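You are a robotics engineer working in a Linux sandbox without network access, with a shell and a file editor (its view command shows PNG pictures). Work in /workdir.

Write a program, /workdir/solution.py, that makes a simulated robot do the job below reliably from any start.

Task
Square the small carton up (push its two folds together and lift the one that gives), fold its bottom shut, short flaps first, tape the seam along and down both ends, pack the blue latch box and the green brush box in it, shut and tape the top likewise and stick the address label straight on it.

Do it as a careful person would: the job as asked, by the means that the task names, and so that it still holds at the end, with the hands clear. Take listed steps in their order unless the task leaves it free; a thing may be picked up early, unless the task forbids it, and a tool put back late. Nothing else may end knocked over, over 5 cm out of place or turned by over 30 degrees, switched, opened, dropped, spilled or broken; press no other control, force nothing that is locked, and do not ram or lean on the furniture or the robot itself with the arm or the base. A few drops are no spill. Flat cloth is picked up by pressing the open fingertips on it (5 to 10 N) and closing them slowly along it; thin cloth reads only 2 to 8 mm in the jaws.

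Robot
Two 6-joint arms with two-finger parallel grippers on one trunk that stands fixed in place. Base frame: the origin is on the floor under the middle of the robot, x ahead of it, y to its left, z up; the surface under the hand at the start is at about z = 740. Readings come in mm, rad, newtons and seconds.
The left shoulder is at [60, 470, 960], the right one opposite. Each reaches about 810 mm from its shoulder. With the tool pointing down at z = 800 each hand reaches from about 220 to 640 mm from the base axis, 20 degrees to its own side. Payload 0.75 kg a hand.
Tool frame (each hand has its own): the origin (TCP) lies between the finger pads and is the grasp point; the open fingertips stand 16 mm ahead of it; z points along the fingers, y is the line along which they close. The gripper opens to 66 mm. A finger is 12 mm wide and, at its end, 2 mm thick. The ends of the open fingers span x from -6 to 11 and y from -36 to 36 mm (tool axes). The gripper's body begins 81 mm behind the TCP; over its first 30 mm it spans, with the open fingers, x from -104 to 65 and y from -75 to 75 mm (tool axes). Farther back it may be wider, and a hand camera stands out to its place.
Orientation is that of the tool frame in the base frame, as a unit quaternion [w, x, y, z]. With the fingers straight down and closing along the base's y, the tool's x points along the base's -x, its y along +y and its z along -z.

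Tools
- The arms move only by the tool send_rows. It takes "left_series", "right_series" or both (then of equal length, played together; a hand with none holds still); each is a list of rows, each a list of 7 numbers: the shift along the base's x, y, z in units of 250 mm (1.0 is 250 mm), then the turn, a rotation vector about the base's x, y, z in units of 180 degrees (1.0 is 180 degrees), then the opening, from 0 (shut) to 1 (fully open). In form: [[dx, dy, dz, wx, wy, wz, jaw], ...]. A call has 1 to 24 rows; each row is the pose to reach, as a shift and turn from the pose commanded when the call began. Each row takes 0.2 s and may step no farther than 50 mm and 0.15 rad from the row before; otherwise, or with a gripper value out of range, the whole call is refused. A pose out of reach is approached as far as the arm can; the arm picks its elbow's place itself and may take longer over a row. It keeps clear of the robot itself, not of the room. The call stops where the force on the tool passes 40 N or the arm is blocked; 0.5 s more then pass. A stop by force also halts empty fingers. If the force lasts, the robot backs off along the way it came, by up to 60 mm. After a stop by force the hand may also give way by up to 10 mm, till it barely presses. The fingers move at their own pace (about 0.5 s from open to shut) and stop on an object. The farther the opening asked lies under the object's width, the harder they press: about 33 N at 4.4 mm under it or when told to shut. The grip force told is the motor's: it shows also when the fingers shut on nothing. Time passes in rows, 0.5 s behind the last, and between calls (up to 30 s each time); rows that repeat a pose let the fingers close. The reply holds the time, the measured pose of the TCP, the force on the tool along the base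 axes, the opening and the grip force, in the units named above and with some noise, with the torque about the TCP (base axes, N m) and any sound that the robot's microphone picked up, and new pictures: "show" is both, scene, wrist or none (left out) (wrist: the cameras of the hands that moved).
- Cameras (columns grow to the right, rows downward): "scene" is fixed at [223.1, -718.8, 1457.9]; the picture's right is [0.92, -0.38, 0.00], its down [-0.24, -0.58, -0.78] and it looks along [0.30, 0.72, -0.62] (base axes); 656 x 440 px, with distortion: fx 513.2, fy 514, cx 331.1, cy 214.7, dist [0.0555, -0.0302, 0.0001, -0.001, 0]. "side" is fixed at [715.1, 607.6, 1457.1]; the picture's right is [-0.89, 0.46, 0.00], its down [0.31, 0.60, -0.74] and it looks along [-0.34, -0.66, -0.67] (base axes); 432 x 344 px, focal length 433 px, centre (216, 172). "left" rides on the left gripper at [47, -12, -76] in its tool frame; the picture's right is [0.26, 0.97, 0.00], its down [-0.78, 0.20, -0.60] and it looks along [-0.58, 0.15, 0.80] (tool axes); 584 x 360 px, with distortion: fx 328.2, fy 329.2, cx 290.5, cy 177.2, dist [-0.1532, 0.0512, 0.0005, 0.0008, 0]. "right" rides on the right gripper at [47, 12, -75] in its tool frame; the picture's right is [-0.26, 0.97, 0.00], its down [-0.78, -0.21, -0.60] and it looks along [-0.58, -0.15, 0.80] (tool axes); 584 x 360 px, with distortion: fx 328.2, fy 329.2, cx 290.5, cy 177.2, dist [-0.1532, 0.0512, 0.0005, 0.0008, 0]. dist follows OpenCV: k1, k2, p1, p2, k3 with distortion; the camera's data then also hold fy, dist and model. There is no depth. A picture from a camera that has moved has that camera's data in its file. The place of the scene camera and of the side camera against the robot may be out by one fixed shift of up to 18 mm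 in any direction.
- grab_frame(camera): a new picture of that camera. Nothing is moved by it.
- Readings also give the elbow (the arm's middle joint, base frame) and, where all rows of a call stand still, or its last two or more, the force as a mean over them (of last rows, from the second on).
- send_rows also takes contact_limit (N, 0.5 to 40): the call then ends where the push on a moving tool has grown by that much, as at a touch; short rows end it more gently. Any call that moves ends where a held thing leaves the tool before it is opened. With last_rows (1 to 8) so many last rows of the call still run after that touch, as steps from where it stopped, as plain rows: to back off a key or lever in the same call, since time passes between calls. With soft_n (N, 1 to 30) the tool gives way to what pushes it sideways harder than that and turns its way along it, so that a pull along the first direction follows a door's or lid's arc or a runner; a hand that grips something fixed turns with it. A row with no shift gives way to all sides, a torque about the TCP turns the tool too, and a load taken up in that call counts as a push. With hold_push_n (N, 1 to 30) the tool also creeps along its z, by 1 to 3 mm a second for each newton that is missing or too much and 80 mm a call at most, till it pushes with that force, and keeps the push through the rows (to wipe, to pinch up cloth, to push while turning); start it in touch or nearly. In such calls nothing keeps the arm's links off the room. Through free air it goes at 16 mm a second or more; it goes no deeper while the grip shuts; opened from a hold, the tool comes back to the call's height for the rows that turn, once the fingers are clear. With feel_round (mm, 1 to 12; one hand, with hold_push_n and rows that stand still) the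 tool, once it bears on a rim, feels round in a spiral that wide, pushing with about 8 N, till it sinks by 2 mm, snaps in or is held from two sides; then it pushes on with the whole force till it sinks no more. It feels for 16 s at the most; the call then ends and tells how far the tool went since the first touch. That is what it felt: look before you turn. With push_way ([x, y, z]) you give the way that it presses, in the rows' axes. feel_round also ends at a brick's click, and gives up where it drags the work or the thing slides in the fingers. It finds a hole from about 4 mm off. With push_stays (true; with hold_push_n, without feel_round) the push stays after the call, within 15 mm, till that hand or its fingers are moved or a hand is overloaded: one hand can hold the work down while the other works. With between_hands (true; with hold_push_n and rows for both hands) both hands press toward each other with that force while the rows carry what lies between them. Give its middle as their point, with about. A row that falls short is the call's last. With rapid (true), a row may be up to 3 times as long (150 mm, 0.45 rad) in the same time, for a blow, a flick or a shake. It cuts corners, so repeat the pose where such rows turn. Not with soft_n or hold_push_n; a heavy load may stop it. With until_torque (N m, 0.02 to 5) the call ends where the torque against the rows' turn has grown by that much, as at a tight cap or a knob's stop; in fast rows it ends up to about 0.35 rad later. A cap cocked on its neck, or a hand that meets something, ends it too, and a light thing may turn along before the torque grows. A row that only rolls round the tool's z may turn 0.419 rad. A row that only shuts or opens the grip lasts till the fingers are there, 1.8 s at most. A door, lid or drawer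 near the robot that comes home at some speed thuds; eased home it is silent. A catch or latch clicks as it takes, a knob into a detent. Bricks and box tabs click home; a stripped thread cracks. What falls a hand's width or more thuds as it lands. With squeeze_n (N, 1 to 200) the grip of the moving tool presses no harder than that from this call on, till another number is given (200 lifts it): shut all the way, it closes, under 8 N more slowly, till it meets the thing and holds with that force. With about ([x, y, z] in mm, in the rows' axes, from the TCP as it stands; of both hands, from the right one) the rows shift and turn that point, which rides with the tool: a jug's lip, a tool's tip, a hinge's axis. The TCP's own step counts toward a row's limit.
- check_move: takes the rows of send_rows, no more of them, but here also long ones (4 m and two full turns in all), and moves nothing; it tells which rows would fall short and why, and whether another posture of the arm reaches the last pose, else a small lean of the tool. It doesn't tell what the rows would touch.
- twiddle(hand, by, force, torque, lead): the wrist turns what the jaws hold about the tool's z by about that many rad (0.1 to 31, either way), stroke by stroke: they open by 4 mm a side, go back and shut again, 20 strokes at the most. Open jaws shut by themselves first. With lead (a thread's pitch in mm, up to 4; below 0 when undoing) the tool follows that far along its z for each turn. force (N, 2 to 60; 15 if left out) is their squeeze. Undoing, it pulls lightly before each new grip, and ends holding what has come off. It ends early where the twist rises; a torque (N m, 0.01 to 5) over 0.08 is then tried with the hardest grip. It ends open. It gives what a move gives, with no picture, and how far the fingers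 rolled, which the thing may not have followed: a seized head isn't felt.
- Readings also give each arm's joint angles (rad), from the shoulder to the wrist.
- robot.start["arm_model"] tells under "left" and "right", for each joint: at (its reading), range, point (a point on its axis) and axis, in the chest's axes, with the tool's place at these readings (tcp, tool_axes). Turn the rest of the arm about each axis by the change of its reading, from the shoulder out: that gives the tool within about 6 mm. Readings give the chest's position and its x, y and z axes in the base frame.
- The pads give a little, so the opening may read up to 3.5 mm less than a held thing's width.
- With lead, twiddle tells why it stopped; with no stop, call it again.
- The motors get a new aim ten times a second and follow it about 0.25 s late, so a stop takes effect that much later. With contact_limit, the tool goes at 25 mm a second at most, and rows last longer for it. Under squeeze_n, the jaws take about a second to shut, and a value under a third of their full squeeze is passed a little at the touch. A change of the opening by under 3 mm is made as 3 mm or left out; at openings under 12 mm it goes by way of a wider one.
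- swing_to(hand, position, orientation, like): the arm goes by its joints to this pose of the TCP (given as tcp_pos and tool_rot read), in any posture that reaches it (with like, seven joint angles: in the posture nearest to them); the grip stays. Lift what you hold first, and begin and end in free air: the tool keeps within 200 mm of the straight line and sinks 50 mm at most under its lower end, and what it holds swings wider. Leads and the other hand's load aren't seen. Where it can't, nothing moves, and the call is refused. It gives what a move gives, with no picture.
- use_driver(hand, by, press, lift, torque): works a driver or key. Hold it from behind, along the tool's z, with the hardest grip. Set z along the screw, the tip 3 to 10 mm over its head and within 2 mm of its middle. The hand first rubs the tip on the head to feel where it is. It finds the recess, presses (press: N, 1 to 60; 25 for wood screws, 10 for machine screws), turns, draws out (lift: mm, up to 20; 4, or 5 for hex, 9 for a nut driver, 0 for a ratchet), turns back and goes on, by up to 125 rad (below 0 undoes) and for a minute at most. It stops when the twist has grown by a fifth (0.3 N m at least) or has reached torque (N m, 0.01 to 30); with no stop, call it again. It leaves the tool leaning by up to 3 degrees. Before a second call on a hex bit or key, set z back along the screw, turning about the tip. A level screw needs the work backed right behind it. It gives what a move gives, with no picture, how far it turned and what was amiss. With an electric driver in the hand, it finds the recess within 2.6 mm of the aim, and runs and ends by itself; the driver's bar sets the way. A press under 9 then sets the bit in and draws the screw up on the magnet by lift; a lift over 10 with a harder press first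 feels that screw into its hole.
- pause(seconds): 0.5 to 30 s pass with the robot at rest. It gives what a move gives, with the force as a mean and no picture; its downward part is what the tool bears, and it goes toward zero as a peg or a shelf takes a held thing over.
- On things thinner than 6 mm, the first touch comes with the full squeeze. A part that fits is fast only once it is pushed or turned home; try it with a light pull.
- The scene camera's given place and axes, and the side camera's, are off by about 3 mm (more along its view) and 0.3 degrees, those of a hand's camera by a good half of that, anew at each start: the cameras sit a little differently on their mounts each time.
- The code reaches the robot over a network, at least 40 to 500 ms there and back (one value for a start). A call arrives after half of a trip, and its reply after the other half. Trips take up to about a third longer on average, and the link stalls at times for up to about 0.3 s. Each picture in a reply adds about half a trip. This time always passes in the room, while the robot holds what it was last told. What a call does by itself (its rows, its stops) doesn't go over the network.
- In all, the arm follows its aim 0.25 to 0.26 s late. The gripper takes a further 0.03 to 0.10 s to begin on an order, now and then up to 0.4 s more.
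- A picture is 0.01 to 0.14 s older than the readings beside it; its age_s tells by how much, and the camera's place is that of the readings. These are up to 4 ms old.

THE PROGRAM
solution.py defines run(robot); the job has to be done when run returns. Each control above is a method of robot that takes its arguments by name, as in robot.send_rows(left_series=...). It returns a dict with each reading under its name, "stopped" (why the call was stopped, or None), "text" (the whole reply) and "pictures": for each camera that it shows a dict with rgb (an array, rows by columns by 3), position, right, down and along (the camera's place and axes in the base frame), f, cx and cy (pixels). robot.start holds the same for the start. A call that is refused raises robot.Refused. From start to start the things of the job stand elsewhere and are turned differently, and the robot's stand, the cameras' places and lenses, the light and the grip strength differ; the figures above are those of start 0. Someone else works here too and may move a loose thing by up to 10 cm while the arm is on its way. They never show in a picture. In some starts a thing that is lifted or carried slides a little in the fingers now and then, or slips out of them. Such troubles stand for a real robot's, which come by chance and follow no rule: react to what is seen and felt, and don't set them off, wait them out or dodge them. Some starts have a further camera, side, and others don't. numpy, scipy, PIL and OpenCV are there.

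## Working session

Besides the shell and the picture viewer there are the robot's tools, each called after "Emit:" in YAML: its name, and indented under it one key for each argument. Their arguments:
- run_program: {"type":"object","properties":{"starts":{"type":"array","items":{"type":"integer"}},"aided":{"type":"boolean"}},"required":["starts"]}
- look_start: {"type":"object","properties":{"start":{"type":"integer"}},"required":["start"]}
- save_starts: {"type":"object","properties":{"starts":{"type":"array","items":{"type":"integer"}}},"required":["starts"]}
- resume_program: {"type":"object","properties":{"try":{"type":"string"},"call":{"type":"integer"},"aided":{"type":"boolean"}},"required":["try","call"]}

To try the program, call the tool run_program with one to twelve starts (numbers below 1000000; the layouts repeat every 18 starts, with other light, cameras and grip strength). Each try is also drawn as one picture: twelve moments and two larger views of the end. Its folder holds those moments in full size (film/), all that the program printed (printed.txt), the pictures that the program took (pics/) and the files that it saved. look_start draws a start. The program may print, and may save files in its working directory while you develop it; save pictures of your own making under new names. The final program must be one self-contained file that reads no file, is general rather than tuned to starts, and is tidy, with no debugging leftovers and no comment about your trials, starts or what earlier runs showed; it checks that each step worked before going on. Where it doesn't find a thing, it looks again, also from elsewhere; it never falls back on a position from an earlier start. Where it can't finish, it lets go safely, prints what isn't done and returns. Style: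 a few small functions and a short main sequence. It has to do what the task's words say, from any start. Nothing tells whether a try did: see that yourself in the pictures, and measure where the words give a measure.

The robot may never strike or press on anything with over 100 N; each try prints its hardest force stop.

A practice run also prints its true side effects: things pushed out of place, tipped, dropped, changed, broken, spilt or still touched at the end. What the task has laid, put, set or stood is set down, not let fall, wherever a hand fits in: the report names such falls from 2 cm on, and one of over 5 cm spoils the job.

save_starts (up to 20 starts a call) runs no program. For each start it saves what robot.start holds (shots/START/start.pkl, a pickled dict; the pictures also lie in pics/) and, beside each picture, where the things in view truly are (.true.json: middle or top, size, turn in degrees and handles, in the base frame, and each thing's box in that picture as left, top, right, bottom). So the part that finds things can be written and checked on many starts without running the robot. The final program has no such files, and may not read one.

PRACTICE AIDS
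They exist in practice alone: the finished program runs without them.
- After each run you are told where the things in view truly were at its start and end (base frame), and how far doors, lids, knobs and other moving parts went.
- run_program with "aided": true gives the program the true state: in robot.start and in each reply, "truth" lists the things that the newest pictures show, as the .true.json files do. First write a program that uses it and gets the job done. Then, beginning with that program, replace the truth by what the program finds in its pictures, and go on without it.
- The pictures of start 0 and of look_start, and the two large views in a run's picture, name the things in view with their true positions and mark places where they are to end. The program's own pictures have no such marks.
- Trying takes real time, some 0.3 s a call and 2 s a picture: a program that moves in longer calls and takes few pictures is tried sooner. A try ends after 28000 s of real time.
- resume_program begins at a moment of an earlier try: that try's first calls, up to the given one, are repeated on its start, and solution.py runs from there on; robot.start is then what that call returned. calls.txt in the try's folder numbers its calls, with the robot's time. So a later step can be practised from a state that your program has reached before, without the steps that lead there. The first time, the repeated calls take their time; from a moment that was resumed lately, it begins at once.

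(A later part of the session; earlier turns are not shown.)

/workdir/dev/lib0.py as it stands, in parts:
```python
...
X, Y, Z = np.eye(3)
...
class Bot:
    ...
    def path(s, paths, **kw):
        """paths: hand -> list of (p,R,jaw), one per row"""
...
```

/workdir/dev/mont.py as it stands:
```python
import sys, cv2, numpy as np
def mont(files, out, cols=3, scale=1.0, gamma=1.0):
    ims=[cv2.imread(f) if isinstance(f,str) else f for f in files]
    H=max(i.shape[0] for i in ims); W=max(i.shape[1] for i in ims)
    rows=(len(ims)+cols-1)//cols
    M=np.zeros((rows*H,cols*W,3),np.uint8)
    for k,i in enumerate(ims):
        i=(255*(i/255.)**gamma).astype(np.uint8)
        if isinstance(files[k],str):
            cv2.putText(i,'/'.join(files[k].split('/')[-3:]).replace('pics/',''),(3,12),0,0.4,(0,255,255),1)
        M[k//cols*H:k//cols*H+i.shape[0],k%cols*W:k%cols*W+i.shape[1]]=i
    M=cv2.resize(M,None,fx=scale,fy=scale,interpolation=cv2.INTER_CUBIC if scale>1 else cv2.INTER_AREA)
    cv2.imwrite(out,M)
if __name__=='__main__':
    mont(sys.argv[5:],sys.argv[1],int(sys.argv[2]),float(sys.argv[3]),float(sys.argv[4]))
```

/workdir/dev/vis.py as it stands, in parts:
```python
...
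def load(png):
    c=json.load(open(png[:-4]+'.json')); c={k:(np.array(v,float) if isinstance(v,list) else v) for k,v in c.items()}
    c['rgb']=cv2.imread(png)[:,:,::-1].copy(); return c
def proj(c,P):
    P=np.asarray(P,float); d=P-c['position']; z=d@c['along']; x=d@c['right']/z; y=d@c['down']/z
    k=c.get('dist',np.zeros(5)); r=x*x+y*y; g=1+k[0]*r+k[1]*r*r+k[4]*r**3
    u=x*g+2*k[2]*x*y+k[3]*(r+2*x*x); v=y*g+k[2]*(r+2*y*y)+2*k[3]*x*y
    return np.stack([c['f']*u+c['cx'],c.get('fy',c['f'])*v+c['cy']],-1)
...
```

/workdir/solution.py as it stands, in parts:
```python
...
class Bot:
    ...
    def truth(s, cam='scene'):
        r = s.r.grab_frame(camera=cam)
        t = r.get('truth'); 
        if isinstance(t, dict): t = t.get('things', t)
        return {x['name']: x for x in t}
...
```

```bash
cd /workdir; ls -d runs/*; D=$(ls -d runs/* | tail -1); python3 dev/mont.py tmp/a.png 5 0.65 0.8 $(ls $D/pics/*.png | grep -v 000_ )
```

```text
runs/002_start13
runs/003_start13
runs/004_start13
runs/005_start13
runs/006_start13
runs/007_start13
runs/008_start13
runs/009_start13
runs/009_start15
```

View /workdir/tmp/a.png

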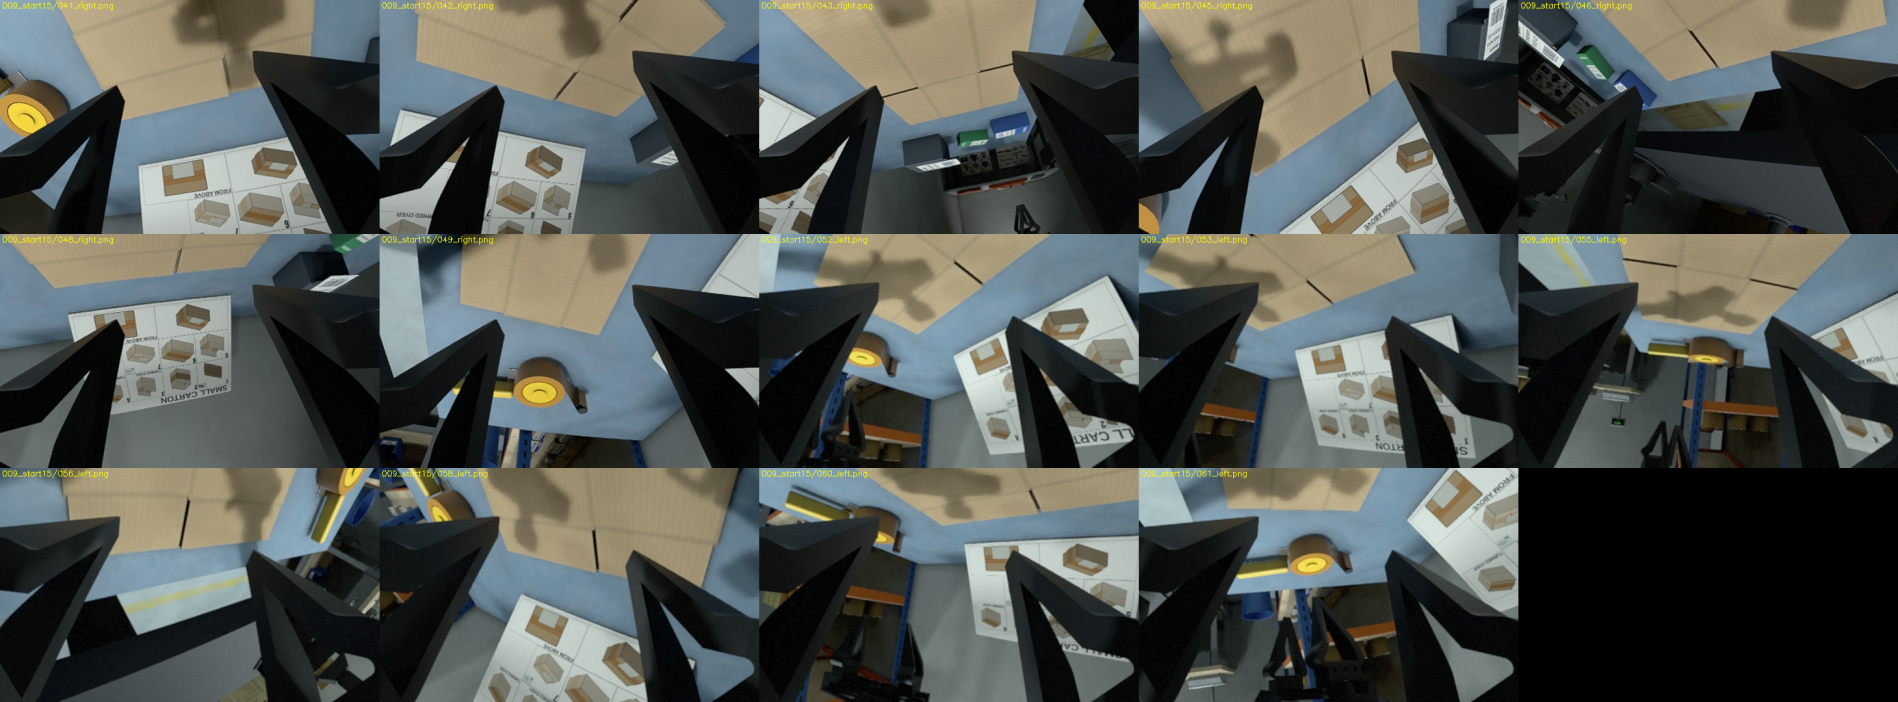

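```bash
cd /workdir; cat > dev/kin.py <<'E'
import numpy as np, pickle, math
from scipy.spatial.transform import Rotation as Rot
np.set_printoptions(precision=2, suppress=True, linewidth=200)
J6=[0,1,3,4,5,6]
def quat(q): return Rot.from_quat([q[1], q[2], q[3], q[0]]).as_matrix()
def calls(d):
    f=open(d+'/calls.pkl','rb'); o=[]
    while True:
        try: o.append(pickle.load(f))
        except EOFError: return o
class Kin:
    def __init__(s,m):
        s.at=np.array(m['at'])[J6]; s.pt=np.array(m['point'])[J6]+[0,0,960]; s.ax=np.array(m['axis'])[J6]; s.ax/=np.linalg.norm(s.ax,axis=1)[:,None]
        s.tcp=np.array(m['tcp'])+[0,0,960]; s.R=Rot.from_matrix(np.array(m['tool_axes']).T).as_matrix(); s.lim=np.array(m['range'])[J6]
    def fk(s,q):
        R=np.eye(3); t=np.zeros(3); P=[];W=[]
        for i in range(6):
            P.append(R@s.pt[i]+t); W.append(R@s.ax[i])
            Ri=Rot.from_rotvec(s.ax[i]*(q[i]-s.at[i])).as_matrix()
            t=t+R@(s.pt[i]-Ri@s.pt[i]); R=R@Ri
        p=R@s.tcp+t; W=np.array(W)
        return p,R@s.R,np.vstack([np.cross(W,p-np.array(P)).T,W.T])
    def ik(s,p,R,q):
        q=np.array(q,float)
        for _ in range(40):
            p0,R0,J=s.fk(q); e=np.r_[p-p0,Rot.from_matrix(R@R0.T).as_rotvec()*200]; J=J.copy(); J[3:]*=200
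            d=np.linalg.solve(J.T@J+np.eye(6),J.T@e); q+=d*min(1,.4/max(1e-9,abs(d).max()))
            if abs(d).max()<1e-6: break
        return q
E
python3 - <<'E'
import sys; sys.path.insert(0,'dev')
from kin import *
from PIL import Image
import cv2
W=330;H=250
img=np.full((4*H,6*W,3),255,np.uint8)
for row,(d,h) in enumerate([(d,h) for d in ('runs/009_start13','runs/009_start15') for h in('left','right')]):
    C=calls(d); s=C[0][2]; K=Kin(s['arm_model'][h])
    p=np.array(s[h+'_tcp_pos']); R=quat(s[h+'_tool_rot']); qp=np.array(s[h+'_joint angles'])[J6]
    D=[]
    for n,k,r,_ in C[1:]:
        if h+'_series' in k:
            x=np.array(k[h+'_series'][-1]); p=p+x[:3]*250; R=Rot.from_rotvec(x[3:6]*np.pi).as_matrix()@R
        q=np.array(r[h+'_joint angles'])[J6]; pm,Rm,J=K.fk(q)
        qm=K.ik(np.array(r[h+'_tcp_pos']),quat(r[h+'_tool_rot']),q)
        qc=K.ik(p,R,q); J=J.copy(); J[:3]/=1000
        tau=-J.T@np.r_[r[h+'_contact_force'],r[h+'_wrist_torque']]
        D.append(np.r_[qc-qm,tau,qm-qp,pm-r[h+'_tcp_pos'],qm-q]); qp=qm
        if row==0 and (n=='pause' or len(D)<14): print(n[:5],r['time_s'],np.degrees(D[-1][:6]),D[-1][6:12],np.degrees(D[-1][12:18]).round(1))
    D=np.array(D)
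    print(d,h,'fk err',D[:,18:21].std(0),D[:,18:21].mean(0),'K',[round(np.polyfit(D[:,j],D[:,6+j],1)[0],1) for j in range(6)])
    print('   e+',[np.degrees(np.median(D[D[:,12+j]>.03,j])).round(2) for j in range(6)]); print('   e-',[np.degrees(np.median(D[D[:,12+j]<-.03,j])).round(2) for j in range(6)])
E
```

```text
send_ 1.8 [ 0.02  0.69 -0.65  0.16  0.13  0.23] [ 0.28 -1.   -2.98  0.08 -1.82  0.03] [ 0.3  4.3 -8.1 -0.1  2.9  0.3]
send_ 5.0 [ 0.53 -1.19  0.91 -1.21 -1.75  0.85] [ 0.17  0.31  2.76 -0.21  1.52 -0.02] [-15.9 -12.9  34.8  14.5 -28.3 -92.5]
send_ 6.1 [ 0.72 -1.47  0.36 -1.07 -1.84  0.7 ] [-0.37 -1.59 -1.21  0.03 -0.01 -0.  ] [ 0.8 -0.3 -0.2 -0.6  1.   0.2]
send_ 7.7 [ 0.73 -1.3   1.03 -1.19 -1.84  1.16] [ 0.43 -0.05  2.26 -0.04  1.38  0.03] [ 1.1 -1.2  1.  -0.9 -1.   4.7]
send_ 9.4 [ 0.66 -1.49  0.45 -1.25 -1.52  0.51] [-0.14 -1.39 -1.51 -0.03 -0.19 -0.02] [11.4 -7.2 -2.4 -8.4  8.2 -5.6]
send_ 10.6 [ 0.57  0.04  0.5  -1.3  -1.63  0.9 ] [-0.53 -0.76 -2.63 -0.04 -1.28  0.  ] [-0.2  0.1 -3.8  2.2  2.9 -3. ]
send_ 12.1 [ 0.48 -0.04  0.83 -1.18 -1.98  0.58] [-0.61 -0.81 -2.88 -0.08 -1.45 -0.05] [-0.1  0.4 -0.4  1.   1.7 -2.9]
send_ 14.6 [ 0.46  0.24  1.24 -0.75 -1.83  0.84] [-0.08  1.41  1.45 -0.29  0.15  0.03] [-19.4   0.6   5.   22.3 -13.   14.1]
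pause 16.5 [ 0.47  0.21  0.98 -0.82 -1.53  0.76] [ 0.27  0.76  1.34 -0.1   0.43  0.04] [-0.   0.   0.3  0.1 -0.3  0.1]
pause 20.3 [ 0.51  0.13  0.89 -0.81 -1.58  0.71] [ 0.11  0.76  1.14 -0.14  0.3   0.05] [-0.   0.1  0.1 -0.   0.   0. ]
pause 27.2 [ 0.51  0.14  0.62 -0.87 -1.35  0.81] [-0.27  0.27  0.41 -0.14  0.04  0.05] [-0.  -0.   0.3  0.1 -0.2 -0.1]
send_ 28.6 [ 0.62 -0.03  0.1  -1.17 -1.3   0.78] [-0.34 -0.59 -2.25  0.28 -1.08 -0.04] [-1.1  0.1 -1.6 -0.7  2.5  0.1]
send_ 30.1 [ 0.48  0.22  0.08 -1.1  -1.22  0.67] [-0.35 -0.91 -2.66  0.36 -1.17 -0.03] [ 0.   0.1 -0.9 -1.5  2.2  2.4]
pause 39.8 [ 0.1  -0.8   0.2   0.04 -0.05  0.31] [-0.11 -0.25  1.02  0.    0.74 -0.04] [ 0.1 -0.  -0.  -0.1  0.1  0.1]
pause 43.7 [ 0.08 -0.71  0.11  0.05 -0.06  0.28] [ 0.45 -0.61  0.63  0.14  0.55 -0.01] [ 0.  -0.1  0.1 -0.   0.   0. ]
pause 50.7 [ 0.05 -0.6   0.08  0.04 -0.14  0.28] [-0.04 -0.31  0.42  0.    0.38 -0.02] [ 0.  -0.1  0.   0.   0.1 -0. ]
runs/009_start13 left fk err [0.23 0.23 0.29] [0.04 0.03 0.04] K [np.float64(-4.5), np.float64(2.7), np.float64(60.4), np.float64(1.6), np.float64(24.2), np.float64(0.2)]
   e+ [np.float64(0.44), np.float64(0.32), np.float64(0.57), np.float64(-1.1), np.float64(-0.7), np.float64(0.95)]
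   e- [np.float64(0.31), np.float64(-1.07), np.float64(-0.1), np.float64(-1.1), np.float64(-0.55), np.float64(0.58)]
runs/009_start13 right fk err [0.2  0.24 0.34] [-0.02 -0.02 -0.05] K [np.float64(0.6), np.float64(0.1), np.float64(10.0), np.float64(-0.6), np.float64(-23.5), np.float64(0.0)]
   e+ [np.float64(0.54), np.float64(0.92), np.float64(0.46), np.float64(-1.11), np.float64(-0.16), np.float64(1.52)]
   e- [np.float64(0.24), np.float64(-1.04), np.float64(-0.6), np.float64(-2.08), np.float64(-0.73), np.float64(0.78)]
runs/009_start15 left fk err [0.25 0.25 0.36] [0.   0.05 0.01] K [np.float64(7.5), np.float64(4.7), np.float64(99.7), np.float64(-2.8), np.float64(11.6), np.float64(-0.2)]
   e+ [np.float64(0.16), np.float64(0.44), np.float64(0.21), np.float64(-0.69), np.float64(0.01), np.float64(0.21)]
   e- [np.float64(0.26), np.float64(-1.26), np.float64(-0.59), np.float64(0.03), np.float64(-0.05), np.float64(0.42)]
runs/009_start15 right fk err [0.27 0.24 0.35] [ 0.07  0.08 -0.04] K [np.float64(1.1), np.float64(1.1), np.float64(9.2), np.float64(-0.1), np.float64(-18.5), np.float64(0.0)]
   e+ [np.float64(0.61), np.float64(1.1), np.float64(0.1), np.float64(-1.01), np.float64(-0.53), np.float64(1.31)]
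   e- [np.float64(0.49), np.float64(-0.52), np.float64(-0.41), np.float64(-3.03), np.float64(-0.9), np.float64(1.09)]
```

```bash
cd /workdir; grep -c "'box'" runs/003_start13/printed.txt; python3 - <<'E'
import sys,json,glob; sys.path.insert(0,'dev')
from vis import *; from kin import *
from scipy.optimize import least_squares
import itertools
# true hand-camera pose at the start from the boxes
def corners(t):
    c=np.array(t['centre']); s=np.array(t['size'])/2; R=Rot.from_euler('z',t['yaw'],degrees=True).as_matrix()
    return np.array([c+R@(s*k) for k in itertools.product((-1,1),repeat=3)])
for s in range(18):
  for h in ('left',):
    c=load(f'shots/{s}/pics/000_{h}.png'); T=[t for t in json.load(open(f'shots/{s}/pics/000_{h}.true.json'))['things'] if 'box' in t and 'size' in t and min(t['box'][:2])>2 and t['box'][2]<582 and t['box'][3]<358]
    o=[]
    for t in T:
        u=proj(c,corners(t)); o.append((t['name'][:7],(np.array(t['box'])-np.r_[u.min(0),u.max(0)]).round().astype(int).tolist()))
    print(s,o)
E
```

```text
0
0 [('blue la', [-13, -8, -12, -36]), ('address', [3, -6, -8, -4])]
1 [('small c', [307, 268, -5, -33]), ('green b', [-8, 16, -9, 10]), ('address', [-11, 12, -11, 13]), ('label f', [-9, 22, -13, 10])]
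2 [('address', [22, 13, -11, 11]), ('label f', [19, 17, -10, 10])]
3 [('address', [-5, -16, -5, -14]), ('label f', [-6, -7, -8, -17])]
4 [('blue la', [-8, 3, -4, 5]), ('green b', [-7, 9, -10, 5]), ('address', [-9, 4, -8, 6]), ('label f', [-8, 12, -14, 4])]
5 [('address', [0, -16, -4, -20])]
6 [('blue la', [-9, -18, 1, -16]), ('address', [5, -16, 5, -19]), ('label f', [6, -11, 5, -22])]
7 [('green b', [7, 4, 7, 3]), ('address', [10, 4, 6, 2]), ('label f', [10, 11, 1, -2])]
8 [('blue la', [3, 1, 3, 0]), ('address', [2, -2, 3, -1]), ('label f', [3, 5, 1, -3])]
9 [('green b', [6, 4, -3, 2]), ('address', [4, 1, 7, 5]), ('label f', [8, 7, 7, 4])]
10 [('blue la', [-21, -18, -20, -13]), ('green b', [-20, -11, -17, -10]), ('address', [-23, -12, -21, -9]), ('label f', [-23, -6, -27, -11])]
11 [('green b', [-4, 2, -4, 3]), ('address', [1, 3, 0, 4]), ('label f', [1, 11, -5, 2])]
12 [('small c', [62, 20, 11, 9]), ('green b', [9, -1, 8, -1]), ('address', [11, 6, 11, 4])]
13 [('blue la', [11, -14, 1, -13]), ('address', [2, -13, 1, -16]), ('label f', [3, -5, -4, -19])]
14 [('blue la', [6, 17, 6, 17]), ('green b', [7, 15, 6, 13]), ('address', [5, 12, 6, 14])]
15 [('address', [1, -11, 5, -13]), ('label f', [35, -3, 2, -17])]
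16 [('green b', [0, 4, -4, 3]), ('address', [-1, 6, 0, 7]), ('label f', [-1, 13, -1, 6])]
17 [('green b', [-5, 1, -4, -2]), ('address', [13, -6, -8, -3]), ('label f', [35, 14, -13, -5])]
```

```bash
cd /workdir; cat > dev/calib_test.py <<'E'
import sys,json,glob; sys.path.insert(0,'dev')
from vis import *; from kin import *; from mont import mont
from scipy.optimize import least_squares
from scipy.ndimage import map_coordinates
d=sys.argv[1]
C=calls(d); S=C[0][2]
pics=sorted(f for f in glob.glob(d+'/pics/*.png') if 'left' in f or 'right' in f)
views=[]
recs=[(h,r) for n,k,r,_ in C for h in ('left','right') if h in r.get('pictures',{})]
for f in pics:
    h='left' if 'left' in f else 'right'; c=load(f)
    r=[r for hh,r in recs if hh==h and np.allclose(r['pictures'][h]['position'],c['position'],atol=.11)][0]
    im=cv2.GaussianBlur(c['rgb'].astype(np.float32),(0,0),.8); c['F']=(im[...,0]-im[...,2])/(im[...,0]+im[...,2]+40)
    c['V']=im.max(2); c['h']=h; c['q']=np.array(r[h+'_joint angles'])[J6]; c['tp']=np.array(r[h+'_tcp_pos']); c['tR']=quat(r[h+'_tool_rot']); views.append(c)
K={h:Kin(S['arm_model'][h]) for h in ('left','right')}
# outline, counter-clockwise seen from above
E=[((572,-312,752.3),(572,-98,752.3)),((572,-92,743.5),(572,52,743.5)),((568,52,747),(322,52,747)),((318,52,743.5),(318,-92,743.5)),((318,-98,752.3),(318,-312,752.3)),((318,-312,752.3),(394,-312,752.3)),((395,-315,752.3),(495,-315,752.3)),((496,-312,752.3),(572,-312,752.3))]
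P=[];N=[]
for a,b in E:
    a,b=np.array(a,float),np.array(b,float); L=np.linalg.norm(b-a); t=(b-a)/L
    for s in np.arange(6,L-5,8): P.append(a+t*s); N.append([t[1],-t[0],0])
P=np.array(P);N=np.array(N);T=np.cross([0,0,1],N)
def cam(c,dq,dm):
    k=K[c['h']]; p0,R0,_=k.fk(c['q']); p1,R1,_=k.fk(c['q']+dq); D=R1@R0.T
    M=np.column_stack([c['right'],c['down'],c['along']]); M=D@M@Rot.from_rotvec(dm[3:]).as_matrix()
    return dict(c,position=p1+D@(c['position']-p0)+M@dm[:3],right=M[:,0],down=M[:,1],along=M[:,2]),p1-p0,Rot.from_matrix(D).as_rotvec()
def match(c,w):
    ok=((P-c['position'])@c['along'])/np.linalg.norm(P-c['position'],axis=1)>.6
    u=proj(c,P); t=proj(c,P+T)-u; t/=np.linalg.norm(t,axis=1)[:,None]; n=np.c_[-t[:,1],t[:,0]]; n*=np.sign(((proj(c,P+N)-u)*n).sum(1))[:,None]
    s=np.arange(-w-6,w+6.1,.5); X=u[:,None]+n[:,None]*s[:,None]
    F=map_coordinates(c['F'],[X[...,1],X[...,0]],order=1,cval=np.nan)
    g=F[:,:-4]-F[:,4:]; g=g[:,10:-10]; ins=F[:,4:-20]; out=np.minimum(F[:,20:-4],F[:,24:])
    g=np.where((ins>.06)&(out<-.07)&np.isfinite(g),g,0); i=g.argmax(1); ok&=g.max(1)>.04
    return np.where(ok)[0],(u+n*s[12+i][:,None])[ok],n[ok]
for h in ('left','right'):
    V=[c for c in views if c['h']==h]
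    for per in (0,1):
        sig=np.r_[np.radians([1,1,1,2,2,2]),[1.5]*3,np.radians([.2]*3),np.tile(np.radians([.2,.3,.4,1,1,1]),len(V)*per)]
        x=np.zeros(len(sig)) if not per else np.r_[x,np.zeros(6*len(V))]
        cs=lambda x:[cam(c,(x*sig)[:6]+((x*sig)[12+6*i:18+6*i] if per else 0),(x*sig)[6:12]) for i,c in enumerate(V)]
        for w in ((30,20,12) if not per else (14,8,5)):
            M=[match(c[0],w) for c in cs(x)]
            def res(x,split=False):
                r=[((proj(c[0],P[i])-u)*n).sum(1) for c,(i,u,n) in zip(cs(x),M)]
                if split: return r
                r=np.concatenate(r); return np.r_[np.sign(r)*np.sqrt(np.log1p((r/1.5)**2)),x]
            x=least_squares(res,x,max_nfev=15).x
        print(h,per,'dq',np.degrees((x*sig)[:6]),'mount',(x*sig)[6:9],np.degrees((x*sig)[9:12]),'rms',[(len(r),round(float(np.sqrt((r**2).mean())),1)) for r in res(x,True) if len(r)])
    for i,(c,o) in enumerate(zip(V,cs(x))): print('   q',c['q'],'own',np.degrees((x*sig)[12+6*i:18+6*i]).round(1),'tcp',o[1].round(1),np.degrees(o[2]).round(1))
E
python3 dev/calib_test.py runs/009_start13; python3 dev/calib_test.py runs/009_start15
```

```text
left 0 dq [ 1.29  0.19  0.23 -3.23 -1.58  1.17] mount [-0.1  -1.17 -1.43] [-0.14  0.15  0.09] rms [(10, 5.8), (82, 1.8), (81, 2.2), (90, 0.6), (65, 1.9), (63, 3.1), (75, 1.4), (57, 0.6)]
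left 1 dq [ 1.61  0.02  0.45 -3.71 -1.78  1.95] mount [-0.58 -1.57 -0.4 ] [-0.16  0.06  0.03] rms [(10, 0.2), (80, 0.7), (79, 1.2), (89, 0.6), (63, 1.0), (62, 1.3), (75, 1.1), (57, 0.2)]
   q [0.75 0.3  1.45 0.   1.4  0.74] own [ 0.  -0.  -0.1  0.3 -0.4 -0. ] tcp [ 3.7 -5.  -1.4] [ 1.1 -3.6 -0.4]
   q [ 0.9   0.5   1.09  0.07  1.22 -0.16] own [ 0.  -0.1 -0.1 -0.1  0.3 -0.2] tcp [-0.8 -4.6 -0.4] [ 1.1 -3.2 -0. ]
   q [ 0.93  0.33  1.66 -0.09  0.67  0.2 ] own [ 0.  -0.   0.2 -0.3 -0.   0.2] tcp [-3.7 -6.8 -0. ] [ 0.4 -2.9 -1.7]
   q [ 0.63  0.5   1.57  0.82  0.83 -1.44] own [-0.1 -0.2  0.  -0.1 -0.2 -0. ] tcp [-4.5 -2.1 -6.4] [ 2.6 -2.  -0.6]
   q [ 0.73  0.53  1.35  0.55  0.95 -2.66] own [ 0.1 -0.  -0.1  0.1 -0.1 -0.1] tcp [-3.4 -4.5 -5.1] [ 1.9 -2.5 -0.3]
   q [0.78 0.58 1.27 0.55 0.91 0.17] own [ 0.1  0.3  0.   0.1 -0.9  0.1] tcp [-2.8 -5.9 -8.6] [ 1.7 -2.7  0.1]
   q [ 1.26  0.46  1.61 -0.8   0.54  1.14] own [-0.1  0.2  0.1 -0.6  0.4  0.8] tcp [-10.8  -8.7   0.9] [-0.7 -2.  -2.5]
   q [ 1.01  0.77  0.67  0.04  1.2  -0.57] own [-0.  -0.1 -0.  -0.3  0.4 -0.2] tcp [-2.6 -5.5  0.4] [ 0.7 -3.2  0.4]
right 0 dq [ 0.14  0.53 -0.16 -1.96  0.47 -1.63] mount [ 1.3   1.56 -1.17] [ 0.07 -0.08 -0.11] rms [(83, 1.3), (62, 1.2), (79, 0.9), (85, 0.8), (62, 3.3), (67, 1.8), (69, 2.0), (65, 1.1)]
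right 1 dq [ 0.67  0.85 -0.64 -2.36  0.46 -0.9 ] mount [ 0.2   0.35 -1.14] [-0.   -0.03 -0.03] rms [(83, 0.7), (62, 0.6), (79, 0.7), (86, 0.4), (61, 0.6), (68, 0.5), (70, 1.0), (66, 0.3)]
   q [0.91 0.29 1.3  0.   1.57 0.91] own [ 0.1  0.2  0.2 -0.4  0.   0.1] tcp [ 3.4 -1.2 -5.2] [-2.5 -1.5  1.6]
   q [0.78 0.42 1.16 0.   1.54 0.78] own [-0.   0.1  0.1 -0.3 -0.  -0.2] tcp [ 3.5 -1.7 -4.8] [-2.5 -1.3  1.8]
   q [ 0.68  0.09  1.93  0.07  0.8  -0.14] own [-0.  -0.  -0.2 -0.2  0.6  0.2] tcp [ 1.3 -0.9 -2.7] [-2.6 -0.8  2.5]
   q [ 0.18  0.23  1.92  0.63  1.02 -1.74] own [-0.1 -0.2 -0.3 -0.1  0.7  0.6] tcp [-1.7 -1.3 -2.9] [-1.8  0.1  2.7]
   q [ 0.28  0.21  1.91  0.73  1.   -0.12] own [ 0.1  0.1 -0.   0.3 -0.2 -0.5] tcp [-1.5  0.6 -7. ] [-1.7 -0.8  3.1]
   q [ 0.28  0.21  1.88  0.69  1.03 -2.86] own [-0.1  0.  -0.   0.2  0.2  0.4] tcp [-1.9 -0.9 -6.3] [-1.8 -0.1  2.4]
   q [ 1.19 -0.03  2.28  2.01 -0.62 -1.44] own [-0.   0.2  0.4 -0.  -0.6 -0.7] tcp [-0.2  5.2 -1.9] [-2.5 -1.9  3.1]
   q [ 0.73  0.49  1.07  3.06 -1.56 -1.43] own [ 0.  -0.2 -0.2  0.  -0.5 -0.2] tcp [ 4.1  0.9 -0. ] [-1.7 -1.7  1.8]
left 0 dq [ 1.61  0.11 -0.19 -2.92 -2.31 -1.28] mount [ 1.05 -0.05 -2.91] [-0.21  0.02  0.01] rms [(15, 2.9), (78, 1.2), (83, 1.8), (87, 0.6), (61, 1.8), (67, 2.6), (70, 1.4), (53, 1.0)]
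left 1 dq [ 1.82 -0.29  0.23 -3.18 -2.42 -0.51] mount [-0.11 -1.37 -0.63] [-0.16  0.04  0.04] rms [(15, 2.1), (77, 0.7), (82, 1.0), (87, 0.6), (62, 1.1), (65, 1.3), (70, 1.1), (53, 0.2)]
   q [0.41 0.15 1.61 0.   1.39 0.41] own [-0.  -0.  -0.   0.5  0.   0.3] tcp [ 5.5 -6.3  1.5] [ 1.4 -3.4 -2.6]
   q [ 0.9   0.49  1.1   0.06  1.2  -0.16] own [-0.  -0.1 -0.1 -0.1  0.2 -0.3] tcp [-1.8 -9.2  5.2] [ 0.2 -4.3 -2.6]
   q [ 0.93  0.32  1.67 -0.11  0.66  0.2 ] own [ 0.   0.   0.1 -0.2 -0.1 -0.1] tcp [ -4.6 -12.2   5.7] [-0.  -4.1 -4.1]
   q [ 0.63  0.49  1.58  0.83  0.81 -1.45] own [-0.1 -0.1  0.   0.  -0.3 -0.4] tcp [-2.6 -5.7 -1.8] [ 1.8 -4.4 -2.3]
   q [ 0.73  0.53  1.35  0.56  0.94 -2.67] own [ 0.1  0.  -0.1  0.  -0.2 -0.3] tcp [-3.1 -8.6 -0.1] [ 0.9 -4.5 -2.3]
   q [0.78 0.58 1.27 0.54 0.9  0.17] own [ 0.1  0.3  0.1 -0.2 -0.9  0.3] tcp [-2.2 -9.5 -2.1] [ 0.7 -4.6 -1.5]
   q [ 1.27  0.46  1.6  -0.82  0.55  1.16] own [-0.1  0.   0.  -0.4  0.4  0.5] tcp [-14.9 -13.3   7.1] [-0.6 -2.7 -4.8]
   q [ 1.    0.76  0.7   0.04  1.17 -0.57] own [-0.  -0.1 -0.  -0.3  0.2 -0.2] tcp [-4.7 -9.8  6.7] [-0.  -4.6 -2. ]
right 0 dq [ 0.13  0.17 -0.03 -0.73 -0.13  0.34] mount [2.09 0.48 0.14] [ 0.02  0.04 -0.  ] rms [(119, 0.6), (64, 1.0), (78, 0.7), (84, 0.5), (62, 0.9), (68, 0.6), (71, 1.4), (68, 0.5)]
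right 1 dq [ 0.31  0.29 -0.09 -0.85 -0.2   0.4 ] mount [ 0.87  0.14 -0.36] [-0.01  0.02  0.01] rms [(119, 0.6), (64, 0.7), (78, 0.7), (83, 0.4), (61, 0.6), (68, 0.4), (72, 1.0), (68, 0.3)]
   q [1.07 0.45 0.89 0.   1.81 1.07] own [-0.   0.   0.  -0.1 -0.1  0. ] tcp [ 1.5  1.3 -2.5] [-0.4 -0.8 -0.3]
   q [0.78 0.42 1.16 0.01 1.54 0.78] own [-0.   0.2  0.2 -0.2 -0.4  0. ] tcp [ 2.3  0.5 -4. ] [-0.7 -0.8 -0.1]
   q [ 0.67  0.08  1.94  0.07  0.81 -0.16] own [ 0.  -0.  -0.1  0.1  0.2  0.1] tcp [ 0.5  0.8 -0.8] [-0.5 -0.3  0.2]
   q [ 0.18  0.23  1.91  0.62  1.02 -1.73] own [-0.  -0.1 -0.1 -0.   0.3  0.2] tcp [-0.6 -0.2 -1.4] [-0.7  0.2  0.3]
   q [ 0.27  0.2   1.91  0.73  1.   -0.12] own [ 0.1  0.1 -0.   0.2 -0.3 -0.4] tcp [ 0.3  0.8 -3.4] [-0.7 -0.3  0.5]
   q [ 0.28  0.2   1.88  0.68  1.04 -2.85] own [-0.  -0.   0.  -0.1  0.1  0.3] tcp [-0.6 -0.6 -3. ] [-0.9  0.3  0.1]
   q [ 1.19 -0.04  2.27  2.03 -0.61 -1.46] own [ 0.1 -0.   0.1 -0.   0.1 -0.3] tcp [-0.7  1.7 -0.4] [-0.5 -0.6  0.7]
   q [ 0.73  0.48  1.09  3.06 -1.55 -1.42] own [-0.  -0.1 -0.1 -0.1  0.1  0.2] tcp [ 0.8 -0.1 -0.3] [-0.7 -0.6 -0.3]
```

```bash
cd /workdir
cat > dev/core.py <<'E'
import math
import cv2
import numpy as np
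from scipy.ndimage import map_coordinates
from scipy.optimize import least_squares
from scipy.spatial.transform import Rotation

X, Y, Z = np.eye(3)
HANDS = ('left', 'right')
SIDE = {'left': -1, 'right': 1}
SHOULDER = {'left': np.array([60., 470., 960.]), 'right': np.array([60., -470., 960.])}
UPPER, CRANK, FORE, HAND, TIP = 300., 60., 300., 199.7, 16.
LOW = np.array([-3.05, -1.81, 0.04, -3.05, -1.83, -3.05])
HIGH = np.array([3.05, 1.22, 3.10, 3.05, 2.19, 3.05])
LAG = np.radians([0.15, 0.85, 0.4, 0.15, 0.15, 0.2])
TABLE = 740.


def vec(*v):
    return np.array(v, float)


def unit(v):
    return np.asarray(v, float) / np.linalg.norm(v)


def turn(w):
    return Rotation.from_rotvec(w).as_matrix()


def rot(axis, degrees):
    return turn(unit(axis) * math.radians(degrees))


def rotvec(R):
    return Rotation.from_matrix(R).as_rotvec()


def frame(z, y):
    """Axes with z along z and y as near to y as can be."""
    z = unit(z)
    y = unit(y - z * np.dot(y, z))
    return np.column_stack([np.cross(y, z), y, z])


def ry(a):
    c, s = math.cos(a), math.sin(a)
    return np.array([[c, 0, s], [0, 1, 0], [-s, 0, c]])


def rz(a):
    c, s = math.cos(a), math.sin(a)
    return np.array([[c, -s, 0], [s, c, 0], [0, 0, 1]])


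def tilt(heading, lean, roll=0):
    """Tool pointing down, leaned toward a heading and rolled about itself (degrees)."""
    return rz(math.radians(heading)) @ ry(math.radians(180 - lean)) @ rz(math.radians(roll))


def tip(point, R):
    """The tool pose that puts the fingertips at a point."""
    return np.asarray(point, float) - TIP * R[:, 2], R


def forward(hand, q):
    s = SIDE[hand]
    waist = rz(s * q[0])
    fore = waist @ ry(q[1] + q[2])
    R = fore @ rz(s * q[3]) @ ry(q[4]) @ rz(s * q[5])
    return SHOULDER[hand] + waist @ ry(q[1]) @ vec(CRANK, 0, UPPER) + FORE * fore[:, 2] + HAND * R[:, 2], R


def inverse(hand, p, R, near):
    """Joint angles for a tool pose, in the posture nearest to near; beyond reach the arm is stretched."""
    s = SIDE[hand]
    w = p - HAND * R[:, 2] - SHOULDER[hand]
    upper, crank = math.hypot(UPPER, CRANK), math.atan2(CRANK, UPPER)
    d = min(np.linalg.norm(w), upper + FORE - 1)
    bend = math.acos((d * d - upper ** 2 - FORE ** 2) / (2 * upper * FORE))
    lift = math.atan2(math.hypot(w[0], w[1]), w[2]) - math.atan2(FORE * math.sin(bend), upper + FORE * math.cos(bend))
    q = [s * math.atan2(w[1], w[0]), lift - crank, bend + crank]
    M = (rz(s * q[0]) @ ry(q[1] + q[2])).T @ R
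    options = []
    for k in (1, -1):
        wrist = vec(s * math.atan2(k * M[1, 2], k * M[0, 2]), k * math.acos(np.clip(M[2, 2], -1, 1)),
                    s * math.atan2(k * M[2, 1], -k * M[2, 0]))
        wrist += 2 * math.pi * np.round((near[3:] - wrist) / (2 * math.pi))
        options.append(np.r_[q, wrist])
    return min(options, key=lambda o: np.abs(o - near).sum())


def blend(a, b, t):
    return a[0] + t * (b[0] - a[0]), turn(t * rotvec(b[1] @ a[1].T)) @ a[1]


def steps(a, b, mm, rad):
    return max(1, math.ceil(np.linalg.norm(b[0] - a[0]) / mm - 1e-6), math.ceil(np.linalg.norm(rotvec(b[1] @ a[1].T)) / rad - 1e-6))


class Arm:
    """One arm: where it truly is, where it was told to be, and what lies between the two."""

    def __init__(self, hand, reply):
        self.hand, self.offset, self.jaw = hand, np.zeros(6), 1.
        self.read(reply)
        self.settle()

    def read(self, reply):
        w, x, y, z = reply[self.hand + '_tool_rot']
        self.reading = vec(*reply[self.hand + '_tcp_pos']), Rotation.from_quat([x, y, z, w]).as_matrix()
        self.q = inverse(self.hand, *self.reading, np.delete(reply[self.hand + '_joint angles'], 2))
        self.gap, self.force = reply[self.hand + '_finger_gap'], vec(*reply[self.hand + '_contact_force'])

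    def settle(self):
        self.told, self.aim, self.sag = self.reading, self.q + self.offset, np.zeros(6)

    @property
    def pose(self):
        return forward(self.hand, self.q + self.offset)

    @property
    def goal(self):
        return forward(self.hand, self.aim)

    @property
    def tip(self):
        p, R = self.pose
        return p + TIP * R[:, 2]

    @property
    def miss(self):
        return self.pose[0] - self.goal[0]

    def commands(self, joints):
        """Poses to command for a run of true joint angles, leading each joint by its friction."""
        poses, play, held = [], np.zeros(6), self.aim.copy()
        for q in joints:
            play = np.clip(play + (q - held) / math.radians(0.15), -1, 1)
            held = q
            poses.append(forward(self.hand, q - self.offset + self.sag + LAG * play))
        return poses + [poses[-1], forward(self.hand, held - self.offset + self.sag)]


class Body:
    """Both arms, moved by true poses."""

    def __init__(self, robot):
        self.robot, self.reply = robot, robot.start
        self.arm = {h: Arm(h, robot.start) for h in HANDS}
        self.left, self.right = self.arm['left'], self.arm['right']

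    def take(self, reply):
        self.reply = reply
        for arm in self.arm.values():
            arm.read(reply)
        return reply

    def play(self, joints, jaws=None, **options):
        """Runs the arms through lists of joint angles, one a row. False if the robot stopped them."""
        poses = {h: [self.arm[h].told] + self.arm[h].commands(q) for h, q in joints.items()}
        rows = {h: [] for h in poses}
        for i in range(1, len(next(iter(poses.values())))):
            n = max(steps(p[i - 1], p[i], 48, 0.145) for p in poses.values())
            for h, p in poses.items():
                rows[h] += [blend(p[i - 1], p[i], k / n) for k in range(1, n + 1)]
        for h, jaw in (jaws or {}).items():
            self.arm[h].jaw = jaw
        count = len(next(iter(rows.values())))
        for chunk in np.array_split(np.arange(count), math.ceil(count / 24)):
            series = {}
            for h in rows:
                p0, R0 = self.arm[h].told
                series[h + '_series'] = [np.r_[(p - p0) / 250, rotvec(R @ R0.T) / math.pi, self.arm[h].jaw].tolist()
                                         for p, R in (rows[h][i] for i in chunk)]
            stopped = self.take(self.robot.send_rows(**series, **options))['stopped']
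            for h in rows:
                if stopped:
                    self.arm[h].settle()
                else:
                    self.arm[h].told = rows[h][chunk[-1]]
            if stopped:
                return False
        for h, q in joints.items():
            self.arm[h].aim = q[-1]
        return True

    def move(self, ways, speed=35, jaws=None, **options):
        """Takes each hand straight from pose to pose of its list, both in step; speed is in mm a row."""
        ways = {h: [self.arm[h].goal] + (w if isinstance(w, list) else [w]) for h, w in ways.items()}
        joints = {h: [self.arm[h].aim] for h in ways}
        for i in range(1, len(next(iter(ways.values())))):
            n = max(steps(w[i - 1], w[i], speed, min(0.12, speed / 120)) for w in ways.values())
            for h, w in ways.items():
                for k in range(1, n + 1):
                    joints[h].append(inverse(h, *blend(w[i - 1], w[i], k / n), joints[h][-1]))
        return self.play({h: q[1:] for h, q in joints.items()}, jaws, **options)

    def shift(self, by, speed=10, **options):
        return self.move({h: (self.arm[h].goal[0] + d, self.arm[h].goal[1]) for h, d in by.items()}, speed, **options)

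    def swing(self, goals, jaws=None):
        """Takes each hand to a pose by its joints, ending with the wrist in its plain posture."""
        ends = {h: inverse(h, *g, vec(0, 0, 0, 0, 1.5, 0)) for h, g in goals.items()}
        n = max(2, *(math.ceil(np.abs(q - self.arm[h].aim).max() / 0.11) for h, q in ends.items()))
        return self.play({h: list(np.linspace(self.arm[h].aim, q, n + 1)[1:]) for h, q in ends.items()}, jaws)

    def trim(self, *hands, within=1.5):
        """In free air: brings the hands onto their goals, and learns how far they sag."""
        for _ in range(3):
            off = [h for h in hands if np.linalg.norm(self.arm[h].miss) > within]
            if not off:
                return
            aims = {h: [self.arm[h].aim] for h in off}
            for arm in (self.arm[h] for h in off):
                arm.sag = arm.sag + 0.7 * (arm.aim - arm.q - arm.offset)
                arm.aim = arm.q + arm.offset
            self.play(aims)

    def grip(self, hand, jaw, **options):
        arm = self.arm[hand]
        arm.jaw = jaw
        self.take(self.robot.send_rows(**{hand + '_series': [[0] * 6 + [jaw]] * 3}, **options))
        return arm.gap
E
cat > dev/devtools.py <<'E'
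import pickle
np.set_printoptions(precision=1, suppress=True, linewidth=200)
LOG = open('log.txt', 'w')
def log(*a): print(*a, file=LOG, flush=True)
class Rec:
    def __init__(s, robot):
        s._r = robot; s.start = robot.start; s.Refused = robot.Refused; s.f = open('calls.pkl', 'wb'); s.n = 0; s.body = None; s.truth = {}
        pickle.dump(('start', {}, s.strip(robot.start), None), s.f)
    def strip(s, r): return {k: (v if k != 'pictures' else {c: {a: b for a, b in p.items() if a != 'rgb'} for c, p in v.items()}) for k, v in r.items()}
    def __getattr__(s, n):
        def f(**k):
            r = getattr(s._r, n)(**k); s.n += 1
            pickle.dump((n, k, s.strip(r), None), s.f); s.f.flush()
            s.truth.update({t['name']: t for t in r.get('truth', [])})
            if r.get('stopped'): log('  #%d STOP' % s.n, r['stopped'][:110])
            for l in r['text'].split('\n'):
                if 'sound' in l or 'heard' in l or 'microphone' in l: log('  #%d' % s.n, l[:100])
            return r
        return f
def state(b):
    T = {t['name']: t for t in b.reply.get('truth', [])}
    f = lambda n: ('%d' % T['small carton ' + n]['now']) if 'small carton ' + n in T else '?'
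    w = f('left wall') if f('left wall') != '?' else f('right wall')
    s = 'w%s' % w + ''.join(' %s[%s]' % (e[0], ' '.join(f('%s %s flap' % (k, e)) for k in ('left', 'right', 'front', 'back'))) for e in ('bottom', 'top'))
    c = T.get('small carton')
    if c: s += ' C(%d %d %d) y%d t%d' % (*c['centre'], c['yaw'], c['tilt'])
    return s
def say(b, tag='', hands=HANDS, st=True):
    i = lambda v: '(' + ' '.join('%d' % round(x) for x in v) + ')'
    log('#%d %s %ds' % (b.robot.n, tag, b.reply['time_s']), *['%s%s e%s F%s g%d' % (h[0].upper(), i(b.arm[h].tip), i(b.arm[h].miss), i(b.arm[h].force), b.arm[h].gap) for h in hands], state(b) if st else '')
def snap(b, *cams):
    for c in cams or ('scene',): b.take(b.robot.grab_frame(camera=c))
def begin(robot):
    b = Body(Rec(robot))
    b.left.offset = np.radians([1.5, .1, .35, -3.5, -1.7, 1.5]); b.right.offset = np.radians([.4, .8, -.4, -2.2, .46, -1.3])
    for a in b.arm.values(): a.settle(); a.jaw = 1. if a.gap > 60 else 0.
    return b
E
cat > dev/e1.py <<'E'
def run(robot):
    b = begin(robot)
    RL, RR = tilt(-90, 35, -90), tilt(90, 0)
    b.swing({'left': tip([440, 75, 850], RL), 'right': tip([445, -330, 850], RR)}, jaws={'left': 0}); say(b, 'swing')
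    b.move({'left': tip([445, 70, 760], RL), 'right': tip([445, -330, 760], RR)}); say(b, 'above')
    b.trim('left', 'right'); say(b, 'trim'); log(np.degrees(b.left.sag), np.degrees(b.right.sag))
    b.shift({'left': -25 * Z, 'right': -23 * Z}, 5); say(b, 'down')
    b.shift({'left': -18 * Y + 3 * Z, 'right': 16 * Y + 3 * Z}, 5); say(b, 'in'); snap(b, 'left')
    b.shift({'right': 14 * Y}, 5); say(b, 'in')
    b.shift({'right': 12 * Z}, 5); say(b, 'up')
    for k in range(8):
        ok = b.shift({'left': -2 * Y, 'right': 5 * Y + 2 * Z}, 4); say(b, 'push')
        if not ok or b.robot.truth['small carton left wall']['now'] > 6: break
    snap(b, 'left', 'right')
E
cat > dev/last.sh <<'E'
#!/bin/bash
# usage: last.sh npics cols scale [gamma]
cd /workdir; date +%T; D=$(ls -d runs/* | tail -1); echo $D; cut -c1-200 $D/log.txt; tail -n 6 $D/printed.txt
[ -n "$1" ] && python3 dev/mont.py tmp/a.png ${2:-3} ${3:-1} ${4:-0.7} $(ls $D/pics/*.png | grep -v 000_ | tail -$1)
E
chmod +x dev/last.sh; cat dev/core.py dev/devtools.py dev/e1.py > solution.py; cd tmp; python3 -c "
exec(open('../solution.py').read())
import pickle
s=pickle.load(open('../shots/0/start.pkl','rb'))
for h in HANDS:
    a=Arm(h,s); print(a.q-np.delete(s[h+'_joint angles'],2), a.pose[0]-a.reading[0])
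    for R in (tilt(-90,35,-90),tilt(-90,35,90),tilt(90,0)): print(inverse(h,*tip([440,75 if h=='left' else -330,850],R),vec(0,0,0,0,1.5,0)))
"
```

```text
[ 0. -0.  0. -0. -0.  0.] [-0.  0.  0.]
[0.6 0.6 1.6 0.7 0.8 0.2]
[ 0.6  0.6  1.6  0.7  0.8 -3. ]
[ 0.8  0.8  1.  -0.   1.4  2.4]
[ 0. -0.  0. -0. -0.  0.] [ 0. -0.  0.]
[ 0.6  0.5  1.6 -0.5  1.4  0.8]
[ 0.6  0.5  1.6 -0.5  1.4 -2.4]
[ 0.4  0.3  1.8  0.   1.  -1.2]
```

Emit:
run_program:
  starts: [13]
  aided: true

```text
start 13: the program crashed; ended at 17 s after 8 calls; force stops 0; side effects: spares carton is still touched; spares carton back is still touched; picture: runs/010_start13/film.png
truly, at the start (base frame, mm): small carton middle [445.0, -55.0, 742.0], turned -90.0 degrees; blue latch box middle [562.0, 100.0, 760.0], turned -76.0 degrees; small carton inside top [400.0, -55.0, 818.0], turned -90.0 degrees; green brush box middle [321.0, 248.0, 756.0], turned -106.0 degrees; address label middle [550.0, 220.0, 815.0], turned -90.0 degrees; label feeder middle [576.0, 220.0, 777.0], turned -90.0 degrees; small carton back bottom flap middle [356.0, -205.0, 751.0], turned to 0.0 degrees (shut 90.0, open 0.0); small carton front bottom flap middle [356.0, -55.0, 742.0], turned to 0.0 degrees (shut 90.0, open 0.0); small carton left bottom flap middle [360.0, -20.0, 748.0], turned to 0.0 degrees (shut 90.0, open 0.0); small carton left wall middle [445.0, -20.0, 748.0], turned to 2.0 degrees (shut 90.0, open 0.0); small carton back wall middle [445.0, -205.0, 751.0], turned to 178.0 degrees (shut 90.0, open 0.0); small carton left top flap middle [530.0, -20.0, 748.0], turned to 0.0 degrees (shut 90.0, open 0.0); small carton back top flap middle [534.0, -205.0, 751.0], turned to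 0.0 degrees (shut 90.0, open 0.0); small carton front top flap middle [534.0, -55.0, 742.0], turned to 0.0 degrees (shut 90.0, open 0.0)
truly, at the end (base frame, mm): small carton middle [447.0, -54.0, 742.0], turned -90.0 degrees; blue latch box middle [562.0, 100.0, 760.0], turned -76.0 degrees; small carton inside top [402.0, -53.0, 819.0], turned -90.0 degrees; green brush box middle [321.0, 248.0, 756.0], turned -106.0 degrees; address label middle [550.0, 220.0, 815.0], turned -90.0 degrees; small carton right wall middle [446.0, -239.0, 744.0], turned to 2.0 degrees (shut 90.0, open 0.0); small carton left wall middle [447.0, -18.0, 748.0], turned to 2.0 degrees (shut 90.0, open 0.0); small carton back wall middle [446.0, -203.0, 751.0], turned to 178.0 degrees (shut 90.0, open 0.0); small carton right bottom flap middle [361.0, -238.0, 744.0], turned to -0.0 degrees (shut 90.0, open 0.0); small carton left top flap middle [532.0, -19.0, 748.0], turned to 0.0 degrees (shut 90.0, open 0.0); small carton right top flap middle [531.0, -239.0, 744.0], turned to -0.0 degrees (shut 90.0, open 0.0); small carton left bottom flap middle [362.0, -18.0, 748.0], turned to 0.0 degrees (shut 90.0, open 0.0); small carton back bottom flap middle [357.0, -203.0, 751.0], turned to 0.0 degrees (shut 90.0, open 0.0); small carton back top flap middle [535.0, -204.0, 751.0], turned to 0.0 degrees (shut 90.0, open 0.0); small carton front top flap middle [535.0, -54.0, 742.0], turned to 0.0 degrees (shut 90.0, open 0.0); small carton front bottom flap middle [358.0, -53.0, 742.0], turned to 0.0 degrees (shut 90.0, open 0.0)
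truly, parts that move: small carton back bottom flap turns from 90 (shut) to 0 (open) degrees: 0 at the start, 0 to 0 on the way, 0 at the end; small carton front bottom flap turns from 90 (shut) to 0 (open) degrees: 0 at the start, 0 to 0 on the way, 0 at the end; small carton left bottom flap turns from 90 (shut) to 0 (open) degrees: 0 at the start, 0 to 0 on the way, 0 at the end; small carton left wall turns from 90 (shut) to 0 (open) degrees: 2 at the start, 2 to 2 on the way, 2 at the end; small carton back wall turns from 90 (shut) to 0 (open) degrees: 178 at the start, 178 to 178 on the way, 178 at the end; small carton left top flap turns from 90 (shut) to 0 (open) degrees: 0 at the start, 0 to 0 on the way, 0 at the end; small carton back top flap turns from 90 (shut) to 0 (open) degrees: 0 at the start, 0 to 0 on the way, 0 at the end; small carton front top flap turns from 90 (shut) to 0 (open) degrees: 0 at the start, 0 to 0 on the way, 0 at the end
Traceback (most recent call last):
  File "solution.py", line 269, in run
    b.shift({'left': -18 * Y + 3 * Z, 'right': 16 * Y + 3 * Z}, 5); say(b, 'in'); snap(b, 'left')
                                                                                  ~~~~^^^^^^^^^^^
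  File "solution.py", line 256, in snap
    for c in cams or ('scene',): b.take(b.robot.grab_frame(camera=c))
                                 ~~~~~~^^^^^^^^^^^^^^^^^^^^^^^^^^^^^^
  File "solution.py", line 156, in take
    arm.read(reply)
    ~~~~~~~~^^^^^^^
  File "solution.py", line 110, in read
    w, x, y, z = reply[self.hand + '_tool_rot']
                 ~~~~~^^^^^^^^^^^^^^^^^^^^^^^^^
KeyError: 'left_tool_rot'
```

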